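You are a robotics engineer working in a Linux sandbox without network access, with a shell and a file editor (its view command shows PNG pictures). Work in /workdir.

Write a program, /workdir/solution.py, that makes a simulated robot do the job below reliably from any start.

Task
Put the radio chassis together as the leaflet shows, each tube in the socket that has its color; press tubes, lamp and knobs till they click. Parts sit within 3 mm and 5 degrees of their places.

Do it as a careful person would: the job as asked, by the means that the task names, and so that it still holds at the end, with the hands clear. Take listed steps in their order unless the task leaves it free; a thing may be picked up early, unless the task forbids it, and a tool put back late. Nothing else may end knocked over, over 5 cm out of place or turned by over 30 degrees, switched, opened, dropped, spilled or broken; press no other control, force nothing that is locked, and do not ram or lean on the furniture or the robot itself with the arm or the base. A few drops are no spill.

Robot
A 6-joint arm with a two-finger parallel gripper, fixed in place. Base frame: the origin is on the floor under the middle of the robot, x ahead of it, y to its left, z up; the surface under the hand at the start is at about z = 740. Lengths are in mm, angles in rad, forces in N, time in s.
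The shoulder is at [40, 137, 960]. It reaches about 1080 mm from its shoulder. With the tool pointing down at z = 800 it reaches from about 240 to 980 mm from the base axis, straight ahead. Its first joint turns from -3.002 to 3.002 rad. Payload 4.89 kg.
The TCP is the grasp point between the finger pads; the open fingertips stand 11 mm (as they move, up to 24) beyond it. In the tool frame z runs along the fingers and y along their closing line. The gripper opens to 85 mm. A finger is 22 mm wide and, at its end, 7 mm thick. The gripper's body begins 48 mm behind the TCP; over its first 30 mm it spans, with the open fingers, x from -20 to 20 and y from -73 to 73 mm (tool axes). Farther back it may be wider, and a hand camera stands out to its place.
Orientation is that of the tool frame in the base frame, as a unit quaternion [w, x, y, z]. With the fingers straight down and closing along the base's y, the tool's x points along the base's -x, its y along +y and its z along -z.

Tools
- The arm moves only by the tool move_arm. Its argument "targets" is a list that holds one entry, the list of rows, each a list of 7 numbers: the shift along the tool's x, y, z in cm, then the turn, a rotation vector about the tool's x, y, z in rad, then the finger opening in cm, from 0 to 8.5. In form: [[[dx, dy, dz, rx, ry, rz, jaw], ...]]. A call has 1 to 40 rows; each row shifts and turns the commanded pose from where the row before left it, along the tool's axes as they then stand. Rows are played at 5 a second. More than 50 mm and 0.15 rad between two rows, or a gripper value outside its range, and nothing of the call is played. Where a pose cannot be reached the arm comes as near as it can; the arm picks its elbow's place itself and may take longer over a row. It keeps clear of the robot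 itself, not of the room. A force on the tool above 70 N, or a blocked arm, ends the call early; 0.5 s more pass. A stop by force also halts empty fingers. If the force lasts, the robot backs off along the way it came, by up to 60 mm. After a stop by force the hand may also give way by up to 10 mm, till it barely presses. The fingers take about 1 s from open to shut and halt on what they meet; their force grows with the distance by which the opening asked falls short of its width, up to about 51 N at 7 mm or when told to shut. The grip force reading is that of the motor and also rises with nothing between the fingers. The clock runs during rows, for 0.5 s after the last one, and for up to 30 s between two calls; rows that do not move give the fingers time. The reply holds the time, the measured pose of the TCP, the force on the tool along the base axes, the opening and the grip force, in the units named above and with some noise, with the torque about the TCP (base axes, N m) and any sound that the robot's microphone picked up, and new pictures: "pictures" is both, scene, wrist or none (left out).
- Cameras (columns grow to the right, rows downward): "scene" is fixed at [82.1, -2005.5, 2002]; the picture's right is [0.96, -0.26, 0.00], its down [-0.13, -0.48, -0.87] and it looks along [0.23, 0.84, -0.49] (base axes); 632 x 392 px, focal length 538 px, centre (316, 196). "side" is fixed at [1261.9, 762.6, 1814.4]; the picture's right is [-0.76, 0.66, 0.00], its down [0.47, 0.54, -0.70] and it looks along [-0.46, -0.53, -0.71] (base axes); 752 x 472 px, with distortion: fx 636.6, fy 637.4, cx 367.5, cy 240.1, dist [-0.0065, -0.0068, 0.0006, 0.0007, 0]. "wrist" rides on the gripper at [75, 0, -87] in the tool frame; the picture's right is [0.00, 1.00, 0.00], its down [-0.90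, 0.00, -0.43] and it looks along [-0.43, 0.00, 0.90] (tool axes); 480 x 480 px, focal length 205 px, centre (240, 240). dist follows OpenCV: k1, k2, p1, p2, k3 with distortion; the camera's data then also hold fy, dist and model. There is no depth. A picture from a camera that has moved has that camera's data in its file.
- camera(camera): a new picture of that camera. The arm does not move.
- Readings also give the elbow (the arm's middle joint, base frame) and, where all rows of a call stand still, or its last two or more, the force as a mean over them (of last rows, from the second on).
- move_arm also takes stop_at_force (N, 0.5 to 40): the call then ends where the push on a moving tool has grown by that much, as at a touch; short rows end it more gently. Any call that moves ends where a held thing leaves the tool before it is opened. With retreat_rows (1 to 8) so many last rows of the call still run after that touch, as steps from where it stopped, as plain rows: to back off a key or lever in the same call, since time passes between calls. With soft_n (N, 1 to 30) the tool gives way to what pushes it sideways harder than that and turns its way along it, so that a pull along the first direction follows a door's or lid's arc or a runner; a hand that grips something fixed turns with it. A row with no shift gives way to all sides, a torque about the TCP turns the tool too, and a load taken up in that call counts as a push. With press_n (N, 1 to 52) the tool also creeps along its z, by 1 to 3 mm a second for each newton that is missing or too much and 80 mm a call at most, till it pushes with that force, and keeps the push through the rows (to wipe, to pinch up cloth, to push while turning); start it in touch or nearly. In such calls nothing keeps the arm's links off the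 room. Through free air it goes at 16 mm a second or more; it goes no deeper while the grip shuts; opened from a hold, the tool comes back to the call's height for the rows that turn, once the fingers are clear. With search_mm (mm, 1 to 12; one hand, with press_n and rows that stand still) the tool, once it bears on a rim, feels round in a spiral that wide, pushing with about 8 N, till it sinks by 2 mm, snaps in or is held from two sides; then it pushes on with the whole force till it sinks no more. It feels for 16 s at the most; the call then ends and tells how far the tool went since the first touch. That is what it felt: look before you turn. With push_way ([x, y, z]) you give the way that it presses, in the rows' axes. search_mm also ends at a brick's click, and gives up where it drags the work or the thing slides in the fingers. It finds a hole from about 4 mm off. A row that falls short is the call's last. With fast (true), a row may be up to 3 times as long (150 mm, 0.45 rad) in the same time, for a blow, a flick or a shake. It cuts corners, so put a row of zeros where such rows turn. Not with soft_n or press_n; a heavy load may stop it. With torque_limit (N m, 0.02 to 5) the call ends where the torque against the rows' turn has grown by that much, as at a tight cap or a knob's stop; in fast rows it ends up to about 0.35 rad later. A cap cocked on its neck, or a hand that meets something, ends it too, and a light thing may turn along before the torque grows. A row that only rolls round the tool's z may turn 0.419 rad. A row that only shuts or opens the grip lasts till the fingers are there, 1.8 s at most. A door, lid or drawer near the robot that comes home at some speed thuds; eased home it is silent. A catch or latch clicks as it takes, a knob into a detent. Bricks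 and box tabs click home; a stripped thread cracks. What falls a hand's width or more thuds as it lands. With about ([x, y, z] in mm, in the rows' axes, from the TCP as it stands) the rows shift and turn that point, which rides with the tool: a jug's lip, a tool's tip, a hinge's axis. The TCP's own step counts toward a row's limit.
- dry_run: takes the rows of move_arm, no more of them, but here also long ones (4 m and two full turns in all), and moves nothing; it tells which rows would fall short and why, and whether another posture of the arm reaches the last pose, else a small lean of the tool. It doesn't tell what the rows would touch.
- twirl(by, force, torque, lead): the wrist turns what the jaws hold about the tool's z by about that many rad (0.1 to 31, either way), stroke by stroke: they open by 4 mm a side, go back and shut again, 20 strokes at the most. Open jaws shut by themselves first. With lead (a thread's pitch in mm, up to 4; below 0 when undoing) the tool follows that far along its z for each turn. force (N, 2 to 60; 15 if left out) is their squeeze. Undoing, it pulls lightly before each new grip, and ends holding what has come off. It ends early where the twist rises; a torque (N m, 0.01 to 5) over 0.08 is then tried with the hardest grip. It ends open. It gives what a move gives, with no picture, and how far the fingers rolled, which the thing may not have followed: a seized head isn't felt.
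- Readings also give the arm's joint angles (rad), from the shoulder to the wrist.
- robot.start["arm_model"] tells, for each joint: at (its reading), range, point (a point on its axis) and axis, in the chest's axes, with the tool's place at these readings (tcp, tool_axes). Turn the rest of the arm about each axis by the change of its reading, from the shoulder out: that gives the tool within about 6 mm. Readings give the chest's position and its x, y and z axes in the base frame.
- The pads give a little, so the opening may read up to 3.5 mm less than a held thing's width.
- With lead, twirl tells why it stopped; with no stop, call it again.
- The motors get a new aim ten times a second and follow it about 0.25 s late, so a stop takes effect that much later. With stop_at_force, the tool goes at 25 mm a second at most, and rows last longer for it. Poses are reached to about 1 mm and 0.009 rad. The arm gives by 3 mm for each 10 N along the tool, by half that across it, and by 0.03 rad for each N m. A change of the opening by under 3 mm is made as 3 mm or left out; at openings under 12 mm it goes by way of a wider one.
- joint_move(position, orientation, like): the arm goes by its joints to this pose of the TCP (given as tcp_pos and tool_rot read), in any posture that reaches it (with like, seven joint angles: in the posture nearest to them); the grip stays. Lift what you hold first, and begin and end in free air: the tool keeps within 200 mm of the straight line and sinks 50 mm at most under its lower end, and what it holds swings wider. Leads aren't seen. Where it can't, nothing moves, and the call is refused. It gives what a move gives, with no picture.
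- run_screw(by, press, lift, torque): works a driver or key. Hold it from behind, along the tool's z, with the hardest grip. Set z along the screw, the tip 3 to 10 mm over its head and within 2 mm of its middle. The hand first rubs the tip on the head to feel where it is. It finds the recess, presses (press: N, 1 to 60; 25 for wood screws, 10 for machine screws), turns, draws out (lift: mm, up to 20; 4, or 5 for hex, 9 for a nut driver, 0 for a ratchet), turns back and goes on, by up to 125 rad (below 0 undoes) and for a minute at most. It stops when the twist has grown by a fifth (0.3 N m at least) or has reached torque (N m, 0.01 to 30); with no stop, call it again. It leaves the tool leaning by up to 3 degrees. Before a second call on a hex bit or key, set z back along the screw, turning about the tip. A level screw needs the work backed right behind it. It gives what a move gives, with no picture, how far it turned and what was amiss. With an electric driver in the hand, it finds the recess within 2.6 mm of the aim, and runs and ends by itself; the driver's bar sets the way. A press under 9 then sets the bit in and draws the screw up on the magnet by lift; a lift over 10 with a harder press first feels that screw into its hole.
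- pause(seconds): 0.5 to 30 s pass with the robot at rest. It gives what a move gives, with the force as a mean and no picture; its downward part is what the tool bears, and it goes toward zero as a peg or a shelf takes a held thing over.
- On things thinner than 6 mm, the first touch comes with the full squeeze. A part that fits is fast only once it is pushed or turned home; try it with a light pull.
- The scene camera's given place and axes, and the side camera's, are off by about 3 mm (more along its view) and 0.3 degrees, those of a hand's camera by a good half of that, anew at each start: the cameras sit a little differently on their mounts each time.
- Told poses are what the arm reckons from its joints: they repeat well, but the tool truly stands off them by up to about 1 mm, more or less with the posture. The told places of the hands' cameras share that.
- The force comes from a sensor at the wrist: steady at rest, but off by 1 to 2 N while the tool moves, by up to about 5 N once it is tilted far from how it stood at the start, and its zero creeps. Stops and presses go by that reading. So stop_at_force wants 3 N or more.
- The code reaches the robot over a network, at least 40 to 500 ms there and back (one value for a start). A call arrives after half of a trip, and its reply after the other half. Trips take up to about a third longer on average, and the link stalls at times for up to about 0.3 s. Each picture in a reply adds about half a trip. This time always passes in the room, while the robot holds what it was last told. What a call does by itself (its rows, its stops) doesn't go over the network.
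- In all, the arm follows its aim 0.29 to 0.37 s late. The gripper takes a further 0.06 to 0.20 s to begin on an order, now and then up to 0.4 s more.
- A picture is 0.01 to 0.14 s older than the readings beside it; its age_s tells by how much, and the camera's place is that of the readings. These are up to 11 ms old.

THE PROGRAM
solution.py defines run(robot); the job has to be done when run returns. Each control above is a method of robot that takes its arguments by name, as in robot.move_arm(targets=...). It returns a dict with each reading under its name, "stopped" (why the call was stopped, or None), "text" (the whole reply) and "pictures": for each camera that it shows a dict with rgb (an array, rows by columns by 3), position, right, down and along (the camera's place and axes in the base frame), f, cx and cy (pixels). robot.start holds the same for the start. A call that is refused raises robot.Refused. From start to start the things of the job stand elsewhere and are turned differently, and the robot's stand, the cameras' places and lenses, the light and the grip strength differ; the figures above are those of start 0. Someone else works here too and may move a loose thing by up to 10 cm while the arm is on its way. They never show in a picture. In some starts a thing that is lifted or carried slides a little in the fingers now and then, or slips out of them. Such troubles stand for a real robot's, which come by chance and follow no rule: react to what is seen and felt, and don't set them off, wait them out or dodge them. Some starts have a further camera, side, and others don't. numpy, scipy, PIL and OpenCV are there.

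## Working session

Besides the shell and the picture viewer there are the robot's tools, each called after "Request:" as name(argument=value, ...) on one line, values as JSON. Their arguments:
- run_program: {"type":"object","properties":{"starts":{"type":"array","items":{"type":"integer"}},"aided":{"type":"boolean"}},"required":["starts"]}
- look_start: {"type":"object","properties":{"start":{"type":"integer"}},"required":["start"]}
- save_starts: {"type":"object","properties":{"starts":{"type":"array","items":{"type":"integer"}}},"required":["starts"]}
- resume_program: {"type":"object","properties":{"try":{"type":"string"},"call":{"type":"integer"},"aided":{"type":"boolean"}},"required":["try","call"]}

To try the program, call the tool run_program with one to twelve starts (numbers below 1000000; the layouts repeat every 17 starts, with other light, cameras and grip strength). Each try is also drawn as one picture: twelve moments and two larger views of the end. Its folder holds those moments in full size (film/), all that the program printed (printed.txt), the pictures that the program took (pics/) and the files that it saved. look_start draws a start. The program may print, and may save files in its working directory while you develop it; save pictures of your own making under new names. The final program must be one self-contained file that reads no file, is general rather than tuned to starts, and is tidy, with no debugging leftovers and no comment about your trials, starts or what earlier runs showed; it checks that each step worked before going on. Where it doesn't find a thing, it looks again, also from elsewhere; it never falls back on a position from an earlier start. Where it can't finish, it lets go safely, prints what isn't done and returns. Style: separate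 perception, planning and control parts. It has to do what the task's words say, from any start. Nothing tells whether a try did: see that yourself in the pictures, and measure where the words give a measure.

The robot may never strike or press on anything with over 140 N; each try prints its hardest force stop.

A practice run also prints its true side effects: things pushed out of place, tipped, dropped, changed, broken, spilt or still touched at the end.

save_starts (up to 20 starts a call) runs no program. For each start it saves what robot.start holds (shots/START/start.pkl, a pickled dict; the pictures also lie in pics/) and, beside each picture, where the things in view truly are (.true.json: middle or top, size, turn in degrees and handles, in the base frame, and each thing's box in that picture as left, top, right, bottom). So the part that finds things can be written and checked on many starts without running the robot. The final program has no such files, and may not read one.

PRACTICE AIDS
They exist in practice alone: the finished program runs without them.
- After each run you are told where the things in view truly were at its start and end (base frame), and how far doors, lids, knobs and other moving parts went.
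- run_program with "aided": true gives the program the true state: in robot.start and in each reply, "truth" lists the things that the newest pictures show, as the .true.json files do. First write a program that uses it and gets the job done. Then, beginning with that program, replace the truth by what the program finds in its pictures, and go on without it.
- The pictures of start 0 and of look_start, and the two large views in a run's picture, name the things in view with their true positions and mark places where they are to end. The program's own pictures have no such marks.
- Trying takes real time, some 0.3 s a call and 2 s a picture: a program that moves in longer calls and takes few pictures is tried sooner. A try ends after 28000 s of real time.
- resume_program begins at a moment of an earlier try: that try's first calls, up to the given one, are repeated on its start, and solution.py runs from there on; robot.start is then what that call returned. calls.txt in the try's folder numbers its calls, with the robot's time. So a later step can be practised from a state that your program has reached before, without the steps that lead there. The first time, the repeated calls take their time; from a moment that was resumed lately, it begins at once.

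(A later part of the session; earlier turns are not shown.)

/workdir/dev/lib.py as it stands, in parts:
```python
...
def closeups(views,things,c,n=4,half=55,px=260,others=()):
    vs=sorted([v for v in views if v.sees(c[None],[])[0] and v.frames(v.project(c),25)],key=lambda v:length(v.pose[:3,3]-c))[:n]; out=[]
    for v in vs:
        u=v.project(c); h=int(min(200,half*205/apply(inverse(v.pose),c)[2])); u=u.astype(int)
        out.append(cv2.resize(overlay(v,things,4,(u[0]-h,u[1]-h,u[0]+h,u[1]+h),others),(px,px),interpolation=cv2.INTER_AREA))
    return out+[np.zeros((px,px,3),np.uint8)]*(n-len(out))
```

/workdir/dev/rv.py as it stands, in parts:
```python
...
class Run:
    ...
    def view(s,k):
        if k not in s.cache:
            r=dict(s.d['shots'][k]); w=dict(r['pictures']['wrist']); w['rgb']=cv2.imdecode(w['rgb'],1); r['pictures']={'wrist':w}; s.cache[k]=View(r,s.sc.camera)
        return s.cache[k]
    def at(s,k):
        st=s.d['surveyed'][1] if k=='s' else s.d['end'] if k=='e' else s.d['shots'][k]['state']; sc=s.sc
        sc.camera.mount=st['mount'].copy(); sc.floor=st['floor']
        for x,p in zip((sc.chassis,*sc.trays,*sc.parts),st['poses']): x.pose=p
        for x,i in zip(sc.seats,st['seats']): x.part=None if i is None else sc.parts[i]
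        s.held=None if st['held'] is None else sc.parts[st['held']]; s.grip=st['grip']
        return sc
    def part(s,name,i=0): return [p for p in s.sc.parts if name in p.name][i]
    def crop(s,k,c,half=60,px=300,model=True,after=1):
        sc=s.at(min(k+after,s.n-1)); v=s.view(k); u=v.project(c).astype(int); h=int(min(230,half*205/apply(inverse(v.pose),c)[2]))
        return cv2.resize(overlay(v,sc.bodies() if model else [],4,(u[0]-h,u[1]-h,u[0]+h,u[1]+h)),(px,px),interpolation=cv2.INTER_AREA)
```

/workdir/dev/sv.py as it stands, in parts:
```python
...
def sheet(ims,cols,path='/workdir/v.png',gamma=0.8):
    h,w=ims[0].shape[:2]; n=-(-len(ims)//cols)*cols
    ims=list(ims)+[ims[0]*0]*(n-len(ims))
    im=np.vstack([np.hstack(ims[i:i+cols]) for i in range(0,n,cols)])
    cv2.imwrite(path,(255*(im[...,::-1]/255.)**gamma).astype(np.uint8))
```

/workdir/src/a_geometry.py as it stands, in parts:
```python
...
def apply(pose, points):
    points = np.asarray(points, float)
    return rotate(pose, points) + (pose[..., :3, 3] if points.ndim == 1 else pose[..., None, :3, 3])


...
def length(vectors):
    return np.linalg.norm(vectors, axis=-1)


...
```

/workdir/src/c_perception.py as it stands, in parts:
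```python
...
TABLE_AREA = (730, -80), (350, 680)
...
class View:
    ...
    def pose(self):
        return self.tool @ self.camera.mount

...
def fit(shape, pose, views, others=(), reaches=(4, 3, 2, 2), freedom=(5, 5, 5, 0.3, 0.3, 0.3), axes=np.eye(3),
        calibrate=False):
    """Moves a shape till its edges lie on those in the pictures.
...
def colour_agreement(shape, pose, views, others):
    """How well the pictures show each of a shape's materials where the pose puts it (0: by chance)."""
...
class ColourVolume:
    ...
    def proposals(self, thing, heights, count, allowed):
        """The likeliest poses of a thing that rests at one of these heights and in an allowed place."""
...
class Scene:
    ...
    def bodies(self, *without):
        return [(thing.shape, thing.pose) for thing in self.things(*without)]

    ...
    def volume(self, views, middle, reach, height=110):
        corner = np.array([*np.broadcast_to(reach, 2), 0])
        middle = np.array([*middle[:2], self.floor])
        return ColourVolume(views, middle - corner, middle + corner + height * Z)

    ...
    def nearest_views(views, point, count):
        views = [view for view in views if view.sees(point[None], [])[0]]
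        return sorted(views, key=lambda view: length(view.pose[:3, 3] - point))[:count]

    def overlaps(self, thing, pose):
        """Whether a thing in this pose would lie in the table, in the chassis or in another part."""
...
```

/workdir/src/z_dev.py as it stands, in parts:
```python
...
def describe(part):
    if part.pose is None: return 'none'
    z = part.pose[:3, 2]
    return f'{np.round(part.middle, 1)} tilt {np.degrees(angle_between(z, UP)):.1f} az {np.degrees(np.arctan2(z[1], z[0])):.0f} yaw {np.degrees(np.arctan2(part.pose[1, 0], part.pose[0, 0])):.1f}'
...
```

Request:
run_program(starts=[205,207,209,212,213,218])

```text
start 205: the program ran to its end; ended at 2707 s after 808 calls; force stops 0; side effects: none; picture: runs/012_start205/film.png
truly, at the start (base frame, mm): radio chassis middle [788.0, -166.0, 785.0], turned -95.0 degrees; tube shield middle [509.0, 223.0, 775.0], turned 50.0 degrees; coil can middle [706.0, -525.0, 776.0], turned 63.0 degrees; tube shield middle [507.0, 100.0, 775.0], turned 147.0 degrees; coil can middle [639.0, -607.0, 754.0], turned 26.0 degrees; filter capacitor middle [572.0, 122.0, 779.0], turned 107.0 degrees; radio speaker middle [686.0, -397.0, 788.0], turned -90.0 degrees; dial plate middle [610.0, -455.0, 760.0], turned -90.0 degrees; gold radio tube middle [763.0, 209.0, 755.0], turned -12.0 degrees; red radio tube middle [685.0, 213.0, 785.0], turned -90.0 degrees; green radio tube middle [685.0, 57.0, 779.0], turned -90.0 degrees; white radio tube middle [782.0, 109.0, 758.0], turned 130.0 degrees; black radio tube middle [615.0, 213.0, 791.0], turned -90.0 degrees; dial lamp middle [501.0, 12.0, 747.0], turned 180.0 degrees; small radio knob middle [495.0, -542.0, 752.0], turned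 155.0 degrees; large tuning knob middle [538.0, -358.0, 755.0], turned -76.0 degrees
truly, at the end (base frame, mm): radio chassis middle [788.0, -166.0, 785.0], turned -95.0 degrees; tube shield middle [803.0, -49.0, 809.0], turned 21.0 degrees; coil can middle [787.0, -229.0, 810.0], turned 85.0 degrees; tube shield middle [793.0, -168.0, 809.0], turned 122.0 degrees; coil can middle [798.0, -109.0, 810.0], turned 85.0 degrees; filter capacitor middle [855.0, -123.0, 813.0], turned 98.0 degrees; radio speaker middle [740.0, -64.0, 821.0], turned -95.0 degrees; dial plate middle [727.0, -207.0, 816.0], turned -95.0 degrees; gold radio tube middle [803.0, -49.0, 821.0], turned -50.0 degrees; red radio tube middle [792.0, -169.0, 821.0], turned -138.0 degrees; green radio tube middle [781.0, -288.0, 815.0], turned -124.0 degrees; white radio tube middle [861.0, -54.0, 825.0], turned -1.0 degrees; black radio tube middle [848.0, -190.0, 827.0], turned -116.0 degrees; dial lamp middle [732.0, -173.0, 795.0], turned 150.0 degrees; small radio knob middle [715.0, -276.0, 829.0], turned 128.0 degrees; large tuning knob middle [721.0, -214.0, 829.0], turned -64.0 degrees
speaker: the lift was stopped
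large knob: it has slid too far in the fingers
large knob: there is no way to take it
large knob: it does not go in
large knob: it has slid too far in the fingers
large knob: it cannot be made out
large knob: the large knob is not to be seen
not done: ['large knob']
calls 808 views 239 t 2706 cpu 302

start 207: the program ran to its end; ended at 642 s after 195 calls; force stops 0; side effects: none; picture: runs/012_start207/film.png
truly, at the start (base frame, mm): radio chassis middle [804.0, -167.0, 785.0], turned -90.0 degrees; tube shield middle [489.0, 160.0, 772.0], turned 31.0 degrees; coil can middle [524.0, -520.0, 776.0], turned -143.0 degrees; tube shield middle [517.0, 84.0, 775.0], turned -100.0 degrees; coil can middle [568.0, -302.0, 754.0], turned -13.0 degrees; filter capacitor middle [580.0, 28.0, 779.0], turned -62.0 degrees; radio speaker middle [625.0, -266.0, 757.0], turned 0.0 degrees; dial plate middle [610.0, -455.0, 760.0], turned -90.0 degrees; gold radio tube middle [615.0, 135.0, 785.0], turned -90.0 degrees; red radio tube middle [685.0, 213.0, 785.0], turned -90.0 degrees; green radio tube middle [745.0, 183.0, 753.0], turned 15.0 degrees; white radio tube middle [813.0, 77.0, 758.0], turned 177.0 degrees; black radio tube middle [615.0, 213.0, 791.0], turned -90.0 degrees; dial lamp middle [678.0, 270.0, 747.0], turned 91.0 degrees; small radio knob middle [680.0, -574.0, 754.0], turned 31.0 degrees; large tuning knob middle [498.0, -439.0, 753.0], turned -103.0 degrees
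truly, at the end (base frame, mm): radio chassis middle [804.0, -167.0, 785.0], turned -90.0 degrees; tube shield middle [489.0, 160.0, 772.0], turned 31.0 degrees; coil can middle [809.0, -109.0, 810.0], turned -90.0 degrees; tube shield middle [517.0, 84.0, 775.0], turned -100.0 degrees; coil can middle [568.0, -302.0, 754.0], turned -13.0 degrees; filter capacitor middle [867.0, -118.0, 813.0], turned -67.0 degrees; radio speaker middle [625.0, -266.0, 757.0], turned 0.0 degrees; dial plate middle [610.0, -455.0, 760.0], turned -90.0 degrees; gold radio tube middle [615.0, 135.0, 785.0], turned -90.0 degrees; red radio tube middle [685.0, 213.0, 785.0], turned -90.0 degrees; green radio tube middle [745.0, 183.0, 753.0], turned 15.0 degrees; white radio tube middle [813.0, 77.0, 758.0], turned 177.0 degrees; black radio tube middle [615.0, 213.0, 791.0], turned -90.0 degrees; dial lamp middle [678.0, 270.0, 747.0], turned 91.0 degrees; small radio knob middle [680.0, -574.0, 754.0], turned 31.0 degrees; large tuning knob middle [498.0, -439.0, 753.0], turned -103.0 degrees
coil can: the lift was stopped
coil can: there is no way to take it
coil can: there is no way to take it
coil can: there is no way to take it
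coil can: there is no way to take it
coil can: there is no way to take it
not done: ['coil can', 'green tube', 'red tube', 'gold tube', 'black tube', 'white tube', 'shield', 'shield', 'lamp', 'speaker', 'dial plate', 'small knob', 'large knob', 'small knob']
calls 195 views 85 t 642 cpu 219

start 209: the program did not end by itself; ended at 119 s after 39 calls; force stops 0; side effects: none; picture: runs/012_start209/film.png
truly, at the start (base frame, mm): radio chassis middle [947.0, -60.0, 785.0], turned -94.0 degrees; tube shield middle [700.0, 270.0, 775.0], turned 12.0 degrees; coil can middle [752.0, -520.0, 754.0], turned 32.0 degrees; tube shield middle [680.0, 133.0, 775.0], turned -160.0 degrees; coil can middle [832.0, -445.0, 776.0], turned -90.0 degrees; filter capacitor middle [897.0, 259.0, 773.0], turned 145.0 degrees; radio speaker middle [836.0, -297.0, 788.0], turned -90.0 degrees; dial plate middle [760.0, -355.0, 760.0], turned -90.0 degrees; gold radio tube middle [765.0, 235.0, 785.0], turned -90.0 degrees; red radio tube middle [834.0, 313.0, 785.0], turned -90.0 degrees; green radio tube middle [895.0, 200.0, 753.0], turned -177.0 degrees; white radio tube middle [835.0, 235.0, 789.0], turned -90.0 degrees; black radio tube middle [892.0, 326.0, 762.0], turned 19.0 degrees; dial lamp middle [821.0, 367.0, 747.0], turned 93.0 degrees; small radio knob middle [701.0, -356.0, 755.0], turned 92.0 degrees; large tuning knob middle [661.0, -294.0, 755.0], turned -145.0 degrees
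truly, at the end (base frame, mm): radio chassis middle [947.0, -60.0, 785.0], turned -94.0 degrees; tube shield middle [700.0, 270.0, 775.0], turned 12.0 degrees; coil can middle [752.0, -520.0, 754.0], turned 32.0 degrees; tube shield middle [680.0, 133.0, 775.0], turned -160.0 degrees; coil can middle [832.0, -445.0, 776.0], turned -90.0 degrees; filter capacitor middle [897.0, 259.0, 773.0], turned 145.0 degrees; radio speaker middle [836.0, -297.0, 788.0], turned -90.0 degrees; dial plate middle [760.0, -355.0, 760.0], turned -90.0 degrees; gold radio tube middle [765.0, 235.0, 785.0], turned -90.0 degrees; red radio tube middle [834.0, 313.0, 785.0], turned -90.0 degrees; green radio tube middle [895.0, 200.0, 753.0], turned -177.0 degrees; white radio tube middle [835.0, 235.0, 789.0], turned -90.0 degrees; black radio tube middle [892.0, 326.0, 762.0], turned 19.0 degrees; dial lamp middle [821.0, 367.0, 747.0], turned 93.0 degrees; small radio knob middle [701.0, -356.0, 755.0], turned 92.0 degrees; large tuning knob middle [661.0, -294.0, 755.0], turned -145.0 degrees

start 212: the program ran to its end; ended at 418 s after 100 calls; force stops 0; side effects: none; picture: runs/012_start212/film.png
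truly, at the start (base frame, mm): radio chassis middle [847.0, -2.0, 785.0], turned -92.0 degrees; tube shield middle [590.0, 378.0, 775.0], turned -44.0 degrees; coil can middle [743.0, -344.0, 776.0], turned -72.0 degrees; tube shield middle [558.0, 169.0, 772.0], turned -109.0 degrees; coil can middle [534.0, -462.0, 754.0], turned -179.0 degrees; filter capacitor middle [665.0, 207.0, 779.0], turned -90.0 degrees; radio speaker middle [736.0, -247.0, 788.0], turned -90.0 degrees; dial plate middle [660.0, -305.0, 760.0], turned -90.0 degrees; gold radio tube middle [665.0, 285.0, 785.0], turned -90.0 degrees; red radio tube middle [797.0, 240.0, 755.0], turned 7.0 degrees; green radio tube middle [602.0, 235.0, 759.0], turned -92.0 degrees; white radio tube middle [842.0, 323.0, 758.0], turned 179.0 degrees; black radio tube middle [865.0, 431.0, 759.0], turned -148.0 degrees; dial lamp middle [549.0, 277.0, 749.0], turned -120.0 degrees; small radio knob middle [575.0, -362.0, 755.0], turned -107.0 degrees; large tuning knob middle [668.0, -178.0, 752.0], turned 18.0 degrees
truly, at the end (base frame, mm): radio chassis middle [847.0, -2.0, 785.0], turned -92.0 degrees; tube shield middle [590.0, 378.0, 775.0], turned -44.0 degrees; coil can middle [798.0, -198.0, 754.0], turned -22.0 degrees; tube shield middle [558.0, 169.0, 772.0], turned -109.0 degrees; coil can middle [534.0, -462.0, 754.0], turned -179.0 degrees; filter capacitor middle [912.0, 46.0, 813.0], turned -103.0 degrees; radio speaker middle [736.0, -247.0, 788.0], turned -90.0 degrees; dial plate middle [660.0, -305.0, 760.0], turned -90.0 degrees; gold radio tube middle [665.0, 285.0, 785.0], turned -90.0 degrees; red radio tube middle [797.0, 240.0, 755.0], turned 7.0 degrees; green radio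 tube middle [602.0, 235.0, 759.0], turned -92.0 degrees; white radio tube middle [842.0, 323.0, 758.0], turned 179.0 degrees; black radio tube middle [865.0, 431.0, 759.0], turned -148.0 degrees; dial lamp middle [549.0, 277.0, 749.0], turned -121.0 degrees; small radio knob middle [575.0, -362.0, 755.0], turned -107.0 degrees; large tuning knob middle [668.0, -178.0, 752.0], turned 18.0 degrees
coil can: the arm stopped on its way
coil can: there is no free place to look from
coil can: there is no free place to look from
coil can: there is no free place to look from
coil can: there is no free place to look from
coil can: there is no free place to look from
coil can: there is no free place to look from
coil can: there is no free place to look from
coil can: there is no free place to look from
coil can: there is no free place to look from
coil can: there is no free place to look from
coil can: there is no free place to look from
not done: ['coil can', 'coil can', 'green tube', 'red tube', 'gold tube', 'black tube', 'white tube', 'shield', 'shield', 'lamp', 'speaker', 'dial plate', 'small knob', 'large knob', 'small knob']
calls 100 views 38 t 417 cpu 163

start 213: the simulator could not run this start; take another

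start 218: the program did not end by itself; ended at 200 s after 60 calls; force stops 0; side effects: none; picture: runs/012_start218/film.png
truly, at the start (base frame, mm): radio chassis middle [795.0, -113.0, 785.0], turned -84.0 degrees; tube shield middle [540.0, 260.0, 775.0], turned -90.0 degrees; coil can middle [682.0, -433.0, 776.0], turned -90.0 degrees; tube shield middle [536.0, 122.0, 775.0], turned 125.0 degrees; coil can middle [643.0, -564.0, 754.0], turned -38.0 degrees; filter capacitor middle [580.0, 181.0, 779.0], turned -131.0 degrees; radio speaker middle [686.0, -347.0, 788.0], turned -90.0 degrees; dial plate middle [610.0, -405.0, 760.0], turned -90.0 degrees; gold radio tube middle [738.0, 273.0, 754.0], turned 5.0 degrees; red radio tube middle [748.0, 203.0, 754.0], turned -47.0 degrees; green radio tube middle [746.0, 156.0, 753.0], turned -32.0 degrees; white radio tube middle [685.0, 185.0, 789.0], turned -90.0 degrees; black radio tube middle [615.0, 263.0, 791.0], turned -90.0 degrees; dial lamp middle [540.0, 185.0, 761.0], turned -90.0 degrees; small radio knob middle [540.0, -493.0, 755.0], turned 58.0 degrees; large tuning knob middle [516.0, -294.0, 755.0], turned 141.0 degrees
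truly, at the end (base frame, mm): radio chassis middle [795.0, -113.0, 785.0], turned -84.0 degrees; tube shield middle [540.0, 260.0, 775.0], turned -90.0 degrees; coil can middle [682.0, -433.0, 776.0], turned -90.0 degrees; tube shield middle [536.0, 122.0, 775.0], turned 125.0 degrees; coil can middle [643.0, -564.0, 754.0], turned -38.0 degrees; filter capacitor middle [580.0, 181.0, 779.0], turned -131.0 degrees; radio speaker middle [686.0, -347.0, 788.0], turned -90.0 degrees; dial plate middle [610.0, -405.0, 760.0], turned -90.0 degrees; gold radio tube middle [738.0, 273.0, 754.0], turned 5.0 degrees; red radio tube middle [748.0, 203.0, 754.0], turned -47.0 degrees; green radio tube middle [746.0, 156.0, 753.0], turned -32.0 degrees; white radio tube middle [685.0, 185.0, 789.0], turned -90.0 degrees; black radio tube middle [615.0, 263.0, 791.0], turned -90.0 degrees; dial lamp middle [540.0, 185.0, 761.0], turned -90.0 degrees; small radio knob middle [540.0, -493.0, 755.0], turned 58.0 degrees; large tuning knob middle [516.0, -294.0, 755.0], turned 141.0 degrees
```

```bash
cd /workdir; free -m; cat /sys/fs/cgroup/memory.max /sys/fs/cgroup/memory.events 2>/dev/null; for s in 209 218; do ls runs/012_start$s; cat runs/012_start$s/printed.txt | tail -5; tail -n 3 runs/012_start$s/log.txt | cut -c1-200; tail -n 2 runs/012_start$s/calls.txt | cut -c1-200; done; ls runs/012_start213; python dev/lg.py 012 | cut -c1-400 | uniq
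```

```text
               total        used        free      shared  buff/cache   available
Mem:            3984         259        3820          13          57        3725
Swap:              0           0           0
calls.txt
film
film.png
log.txt
pics
printed.txt
solution.py
    #37 t114 [742.9 243.1 942.2] e[ 0.  -0.5 -0.2] r0.004 F[0.13 0.07 0.1 ] w85.0 g0.0  
    #38 t115 [742.9 243.1 942.2] e[ 0.  -0.2 -0.1] r0.002 F[0.14 0.08 0.07] w85.0 g0.1 pictures 
    view 18
38 114.7 s move_arm
39 119.3 s move_arm
calls.txt
film
film.png
log.txt
pics
printed.txt
solution.py
    #60 t199 [ 624.5 -405.9  948.5] e[ 0.2 -0.  -0.3] r0.002 F[-0.16  0.34 -0.65] w85.1 g0.0 pictures 
    view 29
  adjust parts tray [0.59, 0.5, 0.5, 0.5, 0.5, 0.5] [ 609.7 -404.6  756.8] tilt 0.0 az -168 yaw 0.0
59 198.0 s move_arm
60 199.3 s move_arm
log.txt
pics
printed.txt
solution.py
== 205 L1 seated 15 30 views, mount [-1.23 -0.07 -1.33] floor 741.3
 felt-coil felt-coil (coil can foot [-1.4 -0.9 2.6] deg [ 0. 0. -0.6]) coil:0>0S coil:59>30 felt-black white:39>45 felt-green gold:42>45 lamp:1>0S <lamp 0.84> lamp:58>30 !!speaker: the lift was stopped
 <speaker 0.78> felt-small felt-large !!large knob: it has slid too far in the fingers
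 <large knob 0.93> felt-small !!large knob: there is no way to take it
 large:31>60S large:30>60 felt-large felt-large felt-large !!large knob: it does not go in
 large:30>60 felt-large !!large knob: it has slid too far in the fingers
 large:30>60 felt-large <large knob 0.37> <large knob 0.00 none> <large knob 0.56> !!large knob: it cannot be made out
 <large knob 0.00 none> <large knob 0.00 none> !!large knob: the large knob is not to be seen

== 207 L3 seated 2 <lamp 0.00 none> 50 views, mount [-0.81 -0.33 -5.13] floor 741.3
 !!coil can: the lift was stopped
 <coil can 0.95> !!coil can: there is no way to take it
 !!coil can: there is no way to take it

== 209 L5 seated 0 
== 212 L8 seated 1 30 views, mount [ 0.68 1.83 -5.34] floor 740.6
 !!coil can: the arm stopped on its way
 !!coil can: there is no free place to look from

== 213 L9 seated 0 
== 218 L14 seated 0 
```

```bash
cd /workdir/runs && dmesg 2>/dev/null | grep -i -m3 'killed process'; for s in 205 207 212; do stat -c '%y' 012_start$s/solution.py 012_start$s/log.txt | cut -c12-19 | tr '\n' ' '; echo; grep -m1 -B3 'TROUBLE' 012_start$s/log.txt | cut -c1-260; done; grep -n -m1 -A42 'PLAN large' 012_start205/log.txt | grep -v 'pictures\|view' | cut -c1-210
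```

```text
09:29:12 10:29:08 
    #364 t1321 [ 676.1 -396.8  841.9] e[0.5 0.  0.3] r0.004 F[ 1.31  0.6  -0.07] w20.4 g0.1 stop_at_force 
    #365 t1324 [ 676.1 -396.8  841.9] e[0.5 0.  0.3] r0.004 F[ 1.09  0.68 -0.08] w4.8 g48.5  
    #366 t1326 [ 676.  -396.5  876.5] e[ 0.4  0.3 -0.1] r0.006 F[1.48 1.12 0.06] w0.0 g38.0  stopped in row 8: the held thing left the tool; the commanded pose is now the measured one
TROUBLE speaker: the lift was stopped
09:28:48 09:52:19 
    #126 t400 [ 524.  -519.7  800. ] e[-0.3 -0.2 -0.5] r0.003 F[-0.06 -0.1   0.18] w44.4 g0.1 stop_at_force 
    #127 t402 [ 524.1 -519.7  800.1] e[-0.2 -0.2 -0.4] r0.003 F[ 0.04 -0.03  0.36] w28.0 g43.6  
    #128 t404 [ 524.4 -519.7  834.7] e[ 0.1 -0.2 -0.8] r0.003 F[ 0.14  0.16 -0.63] w0.0 g12.3  stopped in row 8: the held thing left the tool; the commanded pose is now the measured one
TROUBLE coil can: the lift was stopped
09:28:48 09:48:41 
    #86 t382 [ 742.9 -342.9  799.4] e[-0.2  0.8 -0.6] r0.003 F[ 0.1  -0.13 -0.31] w28.1 g46.0  
    #87 t385 [ 742.9 -343.1  833.6] e[-0.2  0.6 -1.4] r0.003 F[ 0.2  -0.02 -1.27] w28.1 g45.6  
    #88 t390 [ 832.3 -108.8  896.9] e[-17.6 -44.1  40.7] r0.196 F[ 0.1 -0.3 -0.4] w0.0 g35.6  heard: thud stopped in row 15: the held thing left the tool; the commanded pose is now the measured one
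TROUBLE coil can: the arm stopped on its way
835:PLAN large knob [ 538.4 -358.2  756.4] tilt 0.0 az 4 yaw 2.0 lean 0>0 seat cost 0.2 open 48 w 32
836-    #452 t1614 [ 538.3 -347.4  882.5] e[-0.1  0.1 -0. ] r0.003 F[0.88 0.23 0.91] w47.6 g0.0  
837-    #453 t1618 [ 538.6 -358.3  818.7] e[ 0.2 -0.1 -0.1] r0.005 F[ 1.27  0.36 -0.04] w47.6 g0.0  
840-  watch 
841-  track large knob True 0.86 n183 foot [-0.  -0.   0.2] deg [ 0.  0. -0.]
842-    #455 t1624 [ 538.7 -358.   773.5] e[ 0.4  0.2 -0.5] r0.005 F[1.34 0.31 0.03] w47.6 g0.1 stop_at_force 
843-    #456 t1627 [ 538.9 -358.3  773.6] e[ 0.6 -0.1 -0.4] r0.004 F[ 0.89  0.55 -0.01] w32.0 g50.6  
844-    #457 t1630 [ 538.9 -358.2  808.3] e[ 0.6  0.  -0.7] r0.004 F[ 1.01  0.51 -0.24] w32.0 g50.7  
845-    #458 t1634 [ 721.6 -215.2  872.2] e[ 0.7 -1.1 -0.2] r0.005 F[ 0.97  1.12 -0.69] w32.0 g50.9  
848-  held large knob 0.70 n57 foot [ 1.4 -0.1 -1.4] deg [-0.3  1.1 -0. ]
849-  chassis 0.61 n360 foot [ 0.1 -0.3  0.2] deg [ 0. -0.  0.]
850-    #460 t1638 [ 722.4 -214.8  859.2] e[ 0.4 -0.2 -0.5] r0.005 F[ 1.38  1.01 -0.35] w32.0 g50.6  
851-    #461 t1640 [ 722.2 -214.8  857.5] e[ 0.2 -0.2 15.1] r0.007 F[0.7 1.2 0.2] w32.0 g51.2 stop_at_force stopped in row 5: the force on the tool changed by as much as was asked; the commanded pose now lies o
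852-  TOUCH large knob [ 0.2  -0.21 10.14]
853-    #462 t1644 [ 721.3 -213.5  849. ] e[-0.9  1.3 -8.5] r0.004 F[-1.81  1.87  6.22] w32.0 g50.6 press_n search_mm push_way the tool went since the first touch: [-0.8, 0.8, -7.9] stopped in row 3: it sank an
854-  FELT large knob [-0.7   1.09  1.64]
855-    #463 t1646 [ 721.3 -213.6  849. ] e[ 0.  -0.1  1.5] r0.002 F[0.82 1.42 4.88] w32.0 g51.2  
856-    #464 t1648 [ 721.3 -213.7  848.9] e[ 0.  -0.2  4.1] r0.002 F[-0.26  1.93  9.13] w32.0 g50.4  
857-    #465 t1650 [ 721.3 -213.8  848.9] e[ 0.  -0.3  6.7] r0.002 F[-1.72  2.78 15.2 ] w32.0 g50.7  
858-    #466 t1652 [ 721.3 -213.8  848.8] e[ 0.  -0.3  9.2] r0.004 F[-2.8   3.33 19.56] w32.0 g50.9  
859-    #467 t1654 [ 721.3 -213.8  848.8] e[ 0.  -0.3 12.3] r0.004 F[-4.25  4.11 25.87] w32.0 g50.7  
860-    #468 t1656 [ 721.5 -214.4  847. ] e[ 0.2 -0.9 13.4] r0.006 F[-4.62  3.93 28.32] w32.0 g50.5  
861-    #469 t1658 [ 722.1 -214.6  843.2] e[ 0.8 -1.1 13.4] r0.006 F[-3.    3.6  27.82] w31.6 g50.7  
862-    #470 t1661 [ 722.1 -214.7  843.1] e[ 0.8 -1.2 18.8] r0.009 F[-5.3   4.27 38.62] w31.6 g50.8  
863-    #471 t1663 [ 722.2 -214.7  843. ] e[ 0.9 -1.2 22. ] r0.009 F[-6.66  5.1  44.91] w31.6 g50.4  
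864-  PRESSED large knob [ 0.2  -0.11 -4.36] clicks 0 F [-8.04  4.09 45.26]
865-    #472 t1665 [ 722.2 -214.6  843.1] e[ 0.9 -1.1 11. ] r0.008 F[-1.55  2.59 22.89] w31.6 g50.8  
866-    #473 t1667 [ 722.2 -214.6  843.2] e[ 0.9 -1.1  5.5] r0.006 F[ 0.82  1.55 12.47] w31.6 g50.8  
867-    #474 t1669 [ 722.  -214.4  843.3] e[ 0.7 -0.9  2.7] r0.004 F[2.1  1.03 6.32] w31.6 g50.5  
868-    #475 t1672 [ 721.4 -214.   871.1] e[ 0.1 -0.5  0.4] r0.000 F[ 1.39  0.91 -0.17] w31.6 g50.7  
869-    #476 t1674 [ 722.5 -214.6  871. ] e[ 0.5 -0.   0.3] r0.004 F[ 1.35  0.95 -0.58] w31.6 g50.7  
872-  held large knob 0.78 n53 foot [ 1.5 -0.  -6. ] deg [-0.1  0.5 -0. ]
873-  chassis 0.62 n344 foot [0.1 0.1 0.1] deg [ 0. -0.  0.]
874-TROUBLE large knob: it has slid too far in the fingers
875-    #478 t1679 [ 543.4 -353.9  871.4] e[ 5.   4.3 72.6] r0.013 F[1.5 0.2 0.1] w0.0 g29.6  heard: thud stopped in row 11: the held thing left the tool; the commanded pose is now the measured one
876-    #479 t1682 [ 542.9 -353.9  911.7] e[-0.5  0.   0.4] r0.004 F[ 1.69  1.2  -0.32] w0.0 g36.3 stop_at_force 
877-    #480 t1686 [ 500.1 -453.1  880.3] e[-0.1  0.5 -0.3] r0.005 F[1.34 0.2  0.32] w0.0 g35.6  
```

```bash
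cd /workdir/dev && grep -n 'PLAN large\|TOUCH large\|FELT large\|held large\|PRESSED large\|found large' ../runs/012_start205/log.txt | tail -n +6 | cut -c1-120 | head -32; cat > t19.py <<'E'
from rv import *
r=Run(207); sc=r.at('e'); ims=[]
p=min([x for x in sc.parts if 'can' in x.name],key=lambda x:x.pose[2,2]); print(describe(p))
ims+=[r.crop(r.n-1,p.middle,90,330),r.crop(r.n-2,p.middle,90,330)]
ims+=closeups([r.view(k) for k in range(30)],[],np.array([678,270,747.]),2,50,330)
sheet(ims,4)
E
python t19.py; grep 'dot votes' ../runs/012_start207/log.txt | tail -3
```

```text
864:  PRESSED large knob [ 0.2  -0.11 -4.36] clicks 0 F [-8.04  4.09 45.26]
872:  held large knob 0.78 n53 foot [ 1.5 -0.  -6. ] deg [-0.1  0.5 -0. ]
900:  found large knob 0.93 [ 610.7 -240.2  750. ] tilt 178.0 az 91 yaw 179.9
962:PLAN large knob [ 610.9 -240.   750.3] tilt 179.2 az -39 yaw -176.4 lean 31>60 stage cost 10.9 open 48 w 32
975:  held large knob 0.69 n41 foot [ 2.4 -0.1 -2.9] deg [ 0.   1.3 -0. ]
979:  held large knob 0.70 n41 foot [ 0.  -0.1 -0.1] deg [-0.  -0.1  0. ]
992:PLAN large knob [ 612.4 -165.3  758.1] tilt 90.2 az 58 yaw 147.8 lean 30>60 seat cost 3.3 open 48 w 32
1006:  held large knob 0.70 n42 foot [ 1.2 -0.1 -2.5] deg [ 0.  -0.1 -0. ]
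1011:  held large knob 0.69 n42 foot [ 0.  0. -0.] deg [ 0.   0.1 -0. ]
1015:  TOUCH large knob [0.29 0.26 8.99]
1017:  FELT large knob [-3.91 -0.74 -1.01]
1027:  PRESSED large knob [-4.91 -1.04 -2.91] clicks 0 F [ 0.3   1.7  49.18]
1035:  held large knob 0.66 n42 foot [-0.8 -0.1 -0.1] deg [-0.2 -0.6  0.4]
1039:  TOUCH large knob [-1.28  0.11  8.48]
1041:  FELT large knob [-2.48 -0.49  1.58]
1051:  PRESSED large knob [-4.38 -0.99 -1.92] clicks 0 F [-0.52  0.17 50.28]
1059:  held large knob 0.68 n42 foot [ 1.5  0.  -1.6] deg [-0.1  2.8  0.2]
1064:  held large knob 0.75 n28 foot [ 0.1  0.  -0.1] deg [-0.1  0.3  0.2]
1068:  TOUCH large knob [0.41 0.11 8.53]
1070:  FELT large knob [-5.59 -0.69 -1.47]
1080:  PRESSED large knob [-6.49 -1.09 -2.57] clicks 0 F [ 2.73  1.66 49.26]
1101:PLAN large knob [ 607.3 -164.3  758. ] tilt 90.2 az -61 yaw 29.0 lean 30>60 seat cost 3.3 open 48 w 32
1114:  held large knob 0.89 n44 foot [ 1.6 -0.2 -3.5] deg [ 0.1 -0.7 -0.2]
1119:  held large knob 0.88 n44 foot [ 0.  -0.1 -0. ] deg [-0. -0.  0.]
1123:  TOUCH large knob [0.1  0.28 9.  ]
1125:  FELT large knob [-4.4   2.38 -1.3 ]
1135:  PRESSED large knob [-5.1   2.98 -2.7 ] clicks 0 F [-2.42  0.48 47.71]
1143:  held large knob 0.71 n44 foot [ 0.6 -0.1 -1.4] deg [-0.1  3.1  0.2]
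1160:PLAN large knob [ 609.5 -163.5  758. ] tilt 89.9 az -62 yaw 27.9 lean 30>60 seat cost 3.3 open 48 w 32
1173:  held large knob 0.86 n42 foot [ 1.9 -0.2 -3.7] deg [ 0.3 -0.3 -0.6]
1178:  held large knob 0.87 n42 foot [ 0.  -0.1 -0. ] deg [ 0. -0. -0.]
1182:  TOUCH large knob [-0.06 -0.2   9.01]
[ 567.8 -301.3  755.1] tilt 89.9 az 76 yaw -10.7
  dot votes [0.36]
  dot votes []
  dot votes [0.38]
```

View /workdir/v.png

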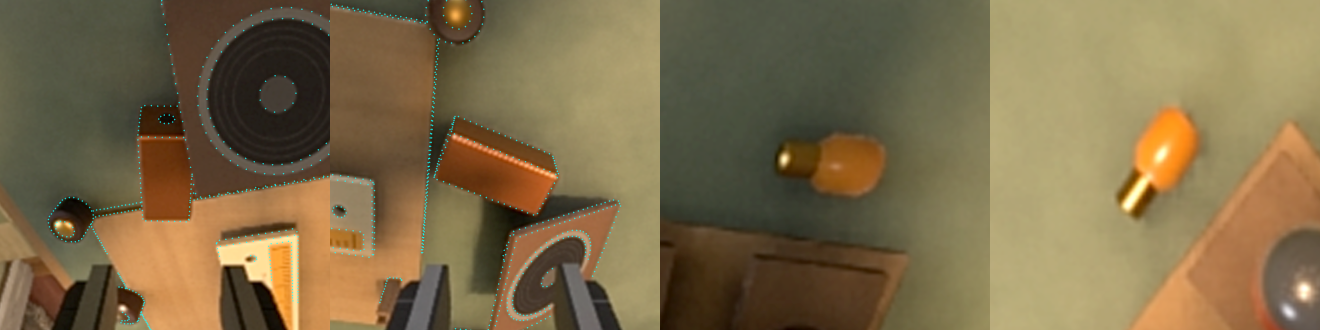

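```bash
cd /workdir/dev && sed -n '1012,1027p;1182,1200p' ../runs/012_start205/log.txt | sed 's/stopped in row/ST/; s/the force on the tool changed.*//' | cut -c1-270 | grep -v view; cat > t20.py <<'E'
from rv import *
r=Run(207); sc=r.at('s'); V=[r.view(k) for k in range(30)]; p=r.part('lamp'); print(describe(p)); p.pose=None; c=np.array([678,270,747.])
vol=sc.volume(V,*TABLE_AREA)
for k,pose in enumerate(vol.proposals(p,sc.floor+np.array((0,6)),60,sc.near_trays)):
    m_=apply(pose,p.shape.middle)
    if k<14: print(np.round(m_).astype(int),end='')
    if length(m_-c)<15:
        near=sc.nearest_views(V,m_,5); m=fit(p.shape,pose,near,sc.bodies(),(10,7,5,3,2,2),(6,6,6,.25,.25,.25))
        print('\n',k,'%.1f'%length(apply(m.pose,p.shape.middle)-c),'sup %.2f'%m.support,m.count,'col %.2f'%colour_agreement(p.shape,m.pose,near,sc.bodies(p)),sc.overlaps(p,m.pose),end='')
E
python t20.py
```

```text
  chassis 0.58 n444 foot [-0.  -0.3  0. ] deg [0. 0. 0.]
    #557 t1957 [ 705.5 -216.2  854.4] e[ 0.2  0.2 -0. ] r0.005 F[ 0.5   1.81 -2.27] w31.6 g50.6  
    #558 t1960 [ 705.6 -216.1  851.1] e[ 0.3  0.3 14. ] r0.006 F[ 0.8  1.5 -1.8] w31.6 g50.3 stop_at_force ST 6: 
  TOUCH large knob [0.29 0.26 8.99]
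    #559 t1966 [ 701.4 -217.1  841.1] e[ -4.2  -1.  -10. ] r0.027 F[0.25 2.22 4.75] w31.6 g51.2 press_n search_mm push_way the tool went since the first touch: [-4.1, -0.9, -10.1] ST 3: it sank and bears again, or is held from two sides; the commanded pose is now the me
  FELT large knob [-3.91 -0.74 -1.01]
    #560 t1968 [ 701.3 -217.   841. ] e[-0.1  0.1  1.4] r0.002 F[0.85 2.77 2.58] w31.6 g51.2  
    #561 t1970 [ 701.3 -217.2  840.7] e[-0.1 -0.1  3.9] r0.007 F[-0.59  4.5   9.66] w31.6 g51.2  
    #562 t1972 [ 701.  -217.2  840.6] e[-0.4 -0.1  5.8] r0.011 F[ 1.21  3.6  12.51] w31.6 g50.8  
    #563 t1974 [ 701.2 -217.2  840.4] e[-0.2 -0.1  8.4] r0.019 F[-1.41  3.74 19.6 ] w31.6 g50.1  
    #564 t1976 [ 700.8 -217.3  840.2] e[-0.6 -0.2 10.7] r0.026 F[ 2.12  3.73 25.49] w31.6 g50.9  
    #565 t1978 [ 700.7 -217.4  840. ] e[-0.7 -0.3 13.1] r0.030 F[-0.73  3.75 32.53] w31.6 g50.7  
    #566 t1980 [ 700.5 -217.3  839.5] e[-0.9 -0.2 14.9] r0.036 F[-0.36  3.67 36.88] w31.6 g50.5  
    #567 t1982 [ 700.4 -217.4  839.3] e[-1.  -0.3 17.4] r0.043 F[ 0.31  3.5  43.71] w31.6 g50.2  
    #568 t1984 [ 700.4 -217.4  839.2] e[-1.  -0.3 18.8] r0.047 F[ 0.8   3.51 46.91] w31.6 g51.4  
  PRESSED large knob [-4.91 -1.04 -2.91] clicks 0 F [ 0.3   1.7  49.18]
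  TOUCH large knob [-0.06 -0.2   9.01]
    #670 t2292 [ 701.4 -211.7  841.2] e[ -5.3   1.3 -10.6] r0.046 F[-1.15  0.18  5.12] w31.6 g50.5 press_n search_mm push_way the tool went since the first touch: [-5.2, 1.4, -10.5] ST 3: it sank and bears again, or is held from two sides; the commanded pose is now the 
  FELT large knob [-5.36  1.1  -1.59]
    #671 t2294 [ 701.3 -211.7  841.1] e[-0.1  0.   1.4] r0.004 F[0.29 0.9  2.78] w31.6 g50.6  
    #672 t2296 [ 701.1 -211.7  840.9] e[-0.3  0.   3.9] r0.009 F[0.38 0.99 7.14] w31.6 g51.0  
    #673 t2298 [ 700.9 -211.8  840.7] e[-0.5 -0.1  6.2] r0.017 F[ 0.63  1.12 13.76] w31.6 g50.7  
    #674 t2300 [ 701.4 -211.8  840.6] e[ 0.  -0.1  8.6] r0.022 F[-1.21  1.02 18.24] w31.6 g50.7  
    #675 t2302 [ 701.3 -211.6  840.3] e[-0.1  0.1 11.1] r0.031 F[-0.24  0.08 24.35] w31.6 g50.7  
    #676 t2304 [ 700.9 -211.8  839.8] e[-0.5 -0.1 13.3] r0.037 F[ 0.9   1.58 29.88] w31.6 g51.0  
    #677 t2306 [ 700.9 -211.9  839.3] e[-0.5 -0.2 15.7] r0.035 F[-2.54  1.12 35.71] w31.6 g50.8  heard: snap
  PRESSED large knob [-5.86  0.9  -3.49] clicks 1 F [-2.1   0.5  38.26]
    #678 t2308 [ 701.  -211.9  839.5] e[-0.4 -0.2  6.6] r0.023 F[-4.5   0.86 13.6 ] w31.6 g51.1  
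    #679 t2310 [ 701.1 -211.9  839.7] e[-0.3 -0.2  3. ] r0.012 F[-4.81  0.5   5.02] w31.6 g50.7  
    #680 t2312 [ 701.1 -211.9  839.8] e[-0.3 -0.2  1.5] r0.011 F[-4.95  0.35  2.49] w31.6 g51.1  
    #681 t2315 [ 701.1 -212.   839.8] e[-0.3 -0.3  1.5] r0.012 F[-0.59  0.83 -1.51] w38.4 g0.1  
    #682 t2318 [ 662.7 -207.3  859.6] e[ 0.8 -0.4  0.2] r0.004 F[-0.41  0.84 -2.11] w38.4 g0.1  
    #683 t2319 [ 662.7 -207.2  859.6] e[0.  0.1 0. ] r0.000 F[-0.26  0.75 -2.21] w38.4 g0.0 pictures 
  track large knob True 0.88 n43 foot [-0.3  0.7  1.2] deg [1.  1.1 0. ]
[677.2 270.8 748.1] tilt 90.1 az 1 yaw -98.3
[ 625 -382  756][ 625 -448  756][ 625 -428  756][ 625 -405  756][ 625 -448  762][ 625 -455  754][ 625 -385  762][ 625 -482  754][ 625 -522  754][ 625 -428  762][ 625 -470  762][ 625 -450  754][ 625 -495  754][ 625 -475  754]
 16 1.6 sup 0.63 269 col 1.98 False
 20 1.5 sup 0.63 268 col 2.01 False
 21 1.6 sup 0.63 269 col 1.97 False
 26 1.5 sup 0.63 272 col 1.97 False
 30 10.3 sup 0.44 270 col 1.18 False
```

```bash
cd /workdir/dev && sed -n '1200,1240p' ../runs/012_start205/log.txt | grep -v '^    #' | cut -c1-130 | head -12; cat > t21.py <<'E'
from rv import *
r=Run(205); last=None
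for k in range(30,r.n):
    sc=r.at(k); c=sc.chassis.pose[:3,3]
    if last is None or length(c-last)>1.2: print(k,np.round(c,1),end=' '); last=c
k=[i for i,s in enumerate(r.d['shots']) if s['call']==683][0]; sc=r.at(k+1); c=r.part('large').middle; print(c)
sheet([r.crop(j,c,55,390) for j in (k-1,k,k+1,k+2)],4)
E
python t21.py
```

```text
  track large knob True 0.88 n43 foot [-0.3  0.7  1.2] deg [1.  1.1 0. ]
    view 178
    view 179
  track large knob False 0.26 n120 foot [-0.9 -0.8 -0.6] deg [0.  1.7 0. ]
    view 180
    view 181
    view 182
    view 183
    view 184
  found large knob 0.37 [ 681.8 -346.4  759.2] tilt 98.6 az 92 yaw -83.4
  track large knob True 0.34 n137 foot [ 0.1 -0.  -0.1] deg [ 0.1 -0.  -0.3]
    view 185
30 [ 788.6 -168.   741.3] [ 715.94 -213.37  830.41]
```

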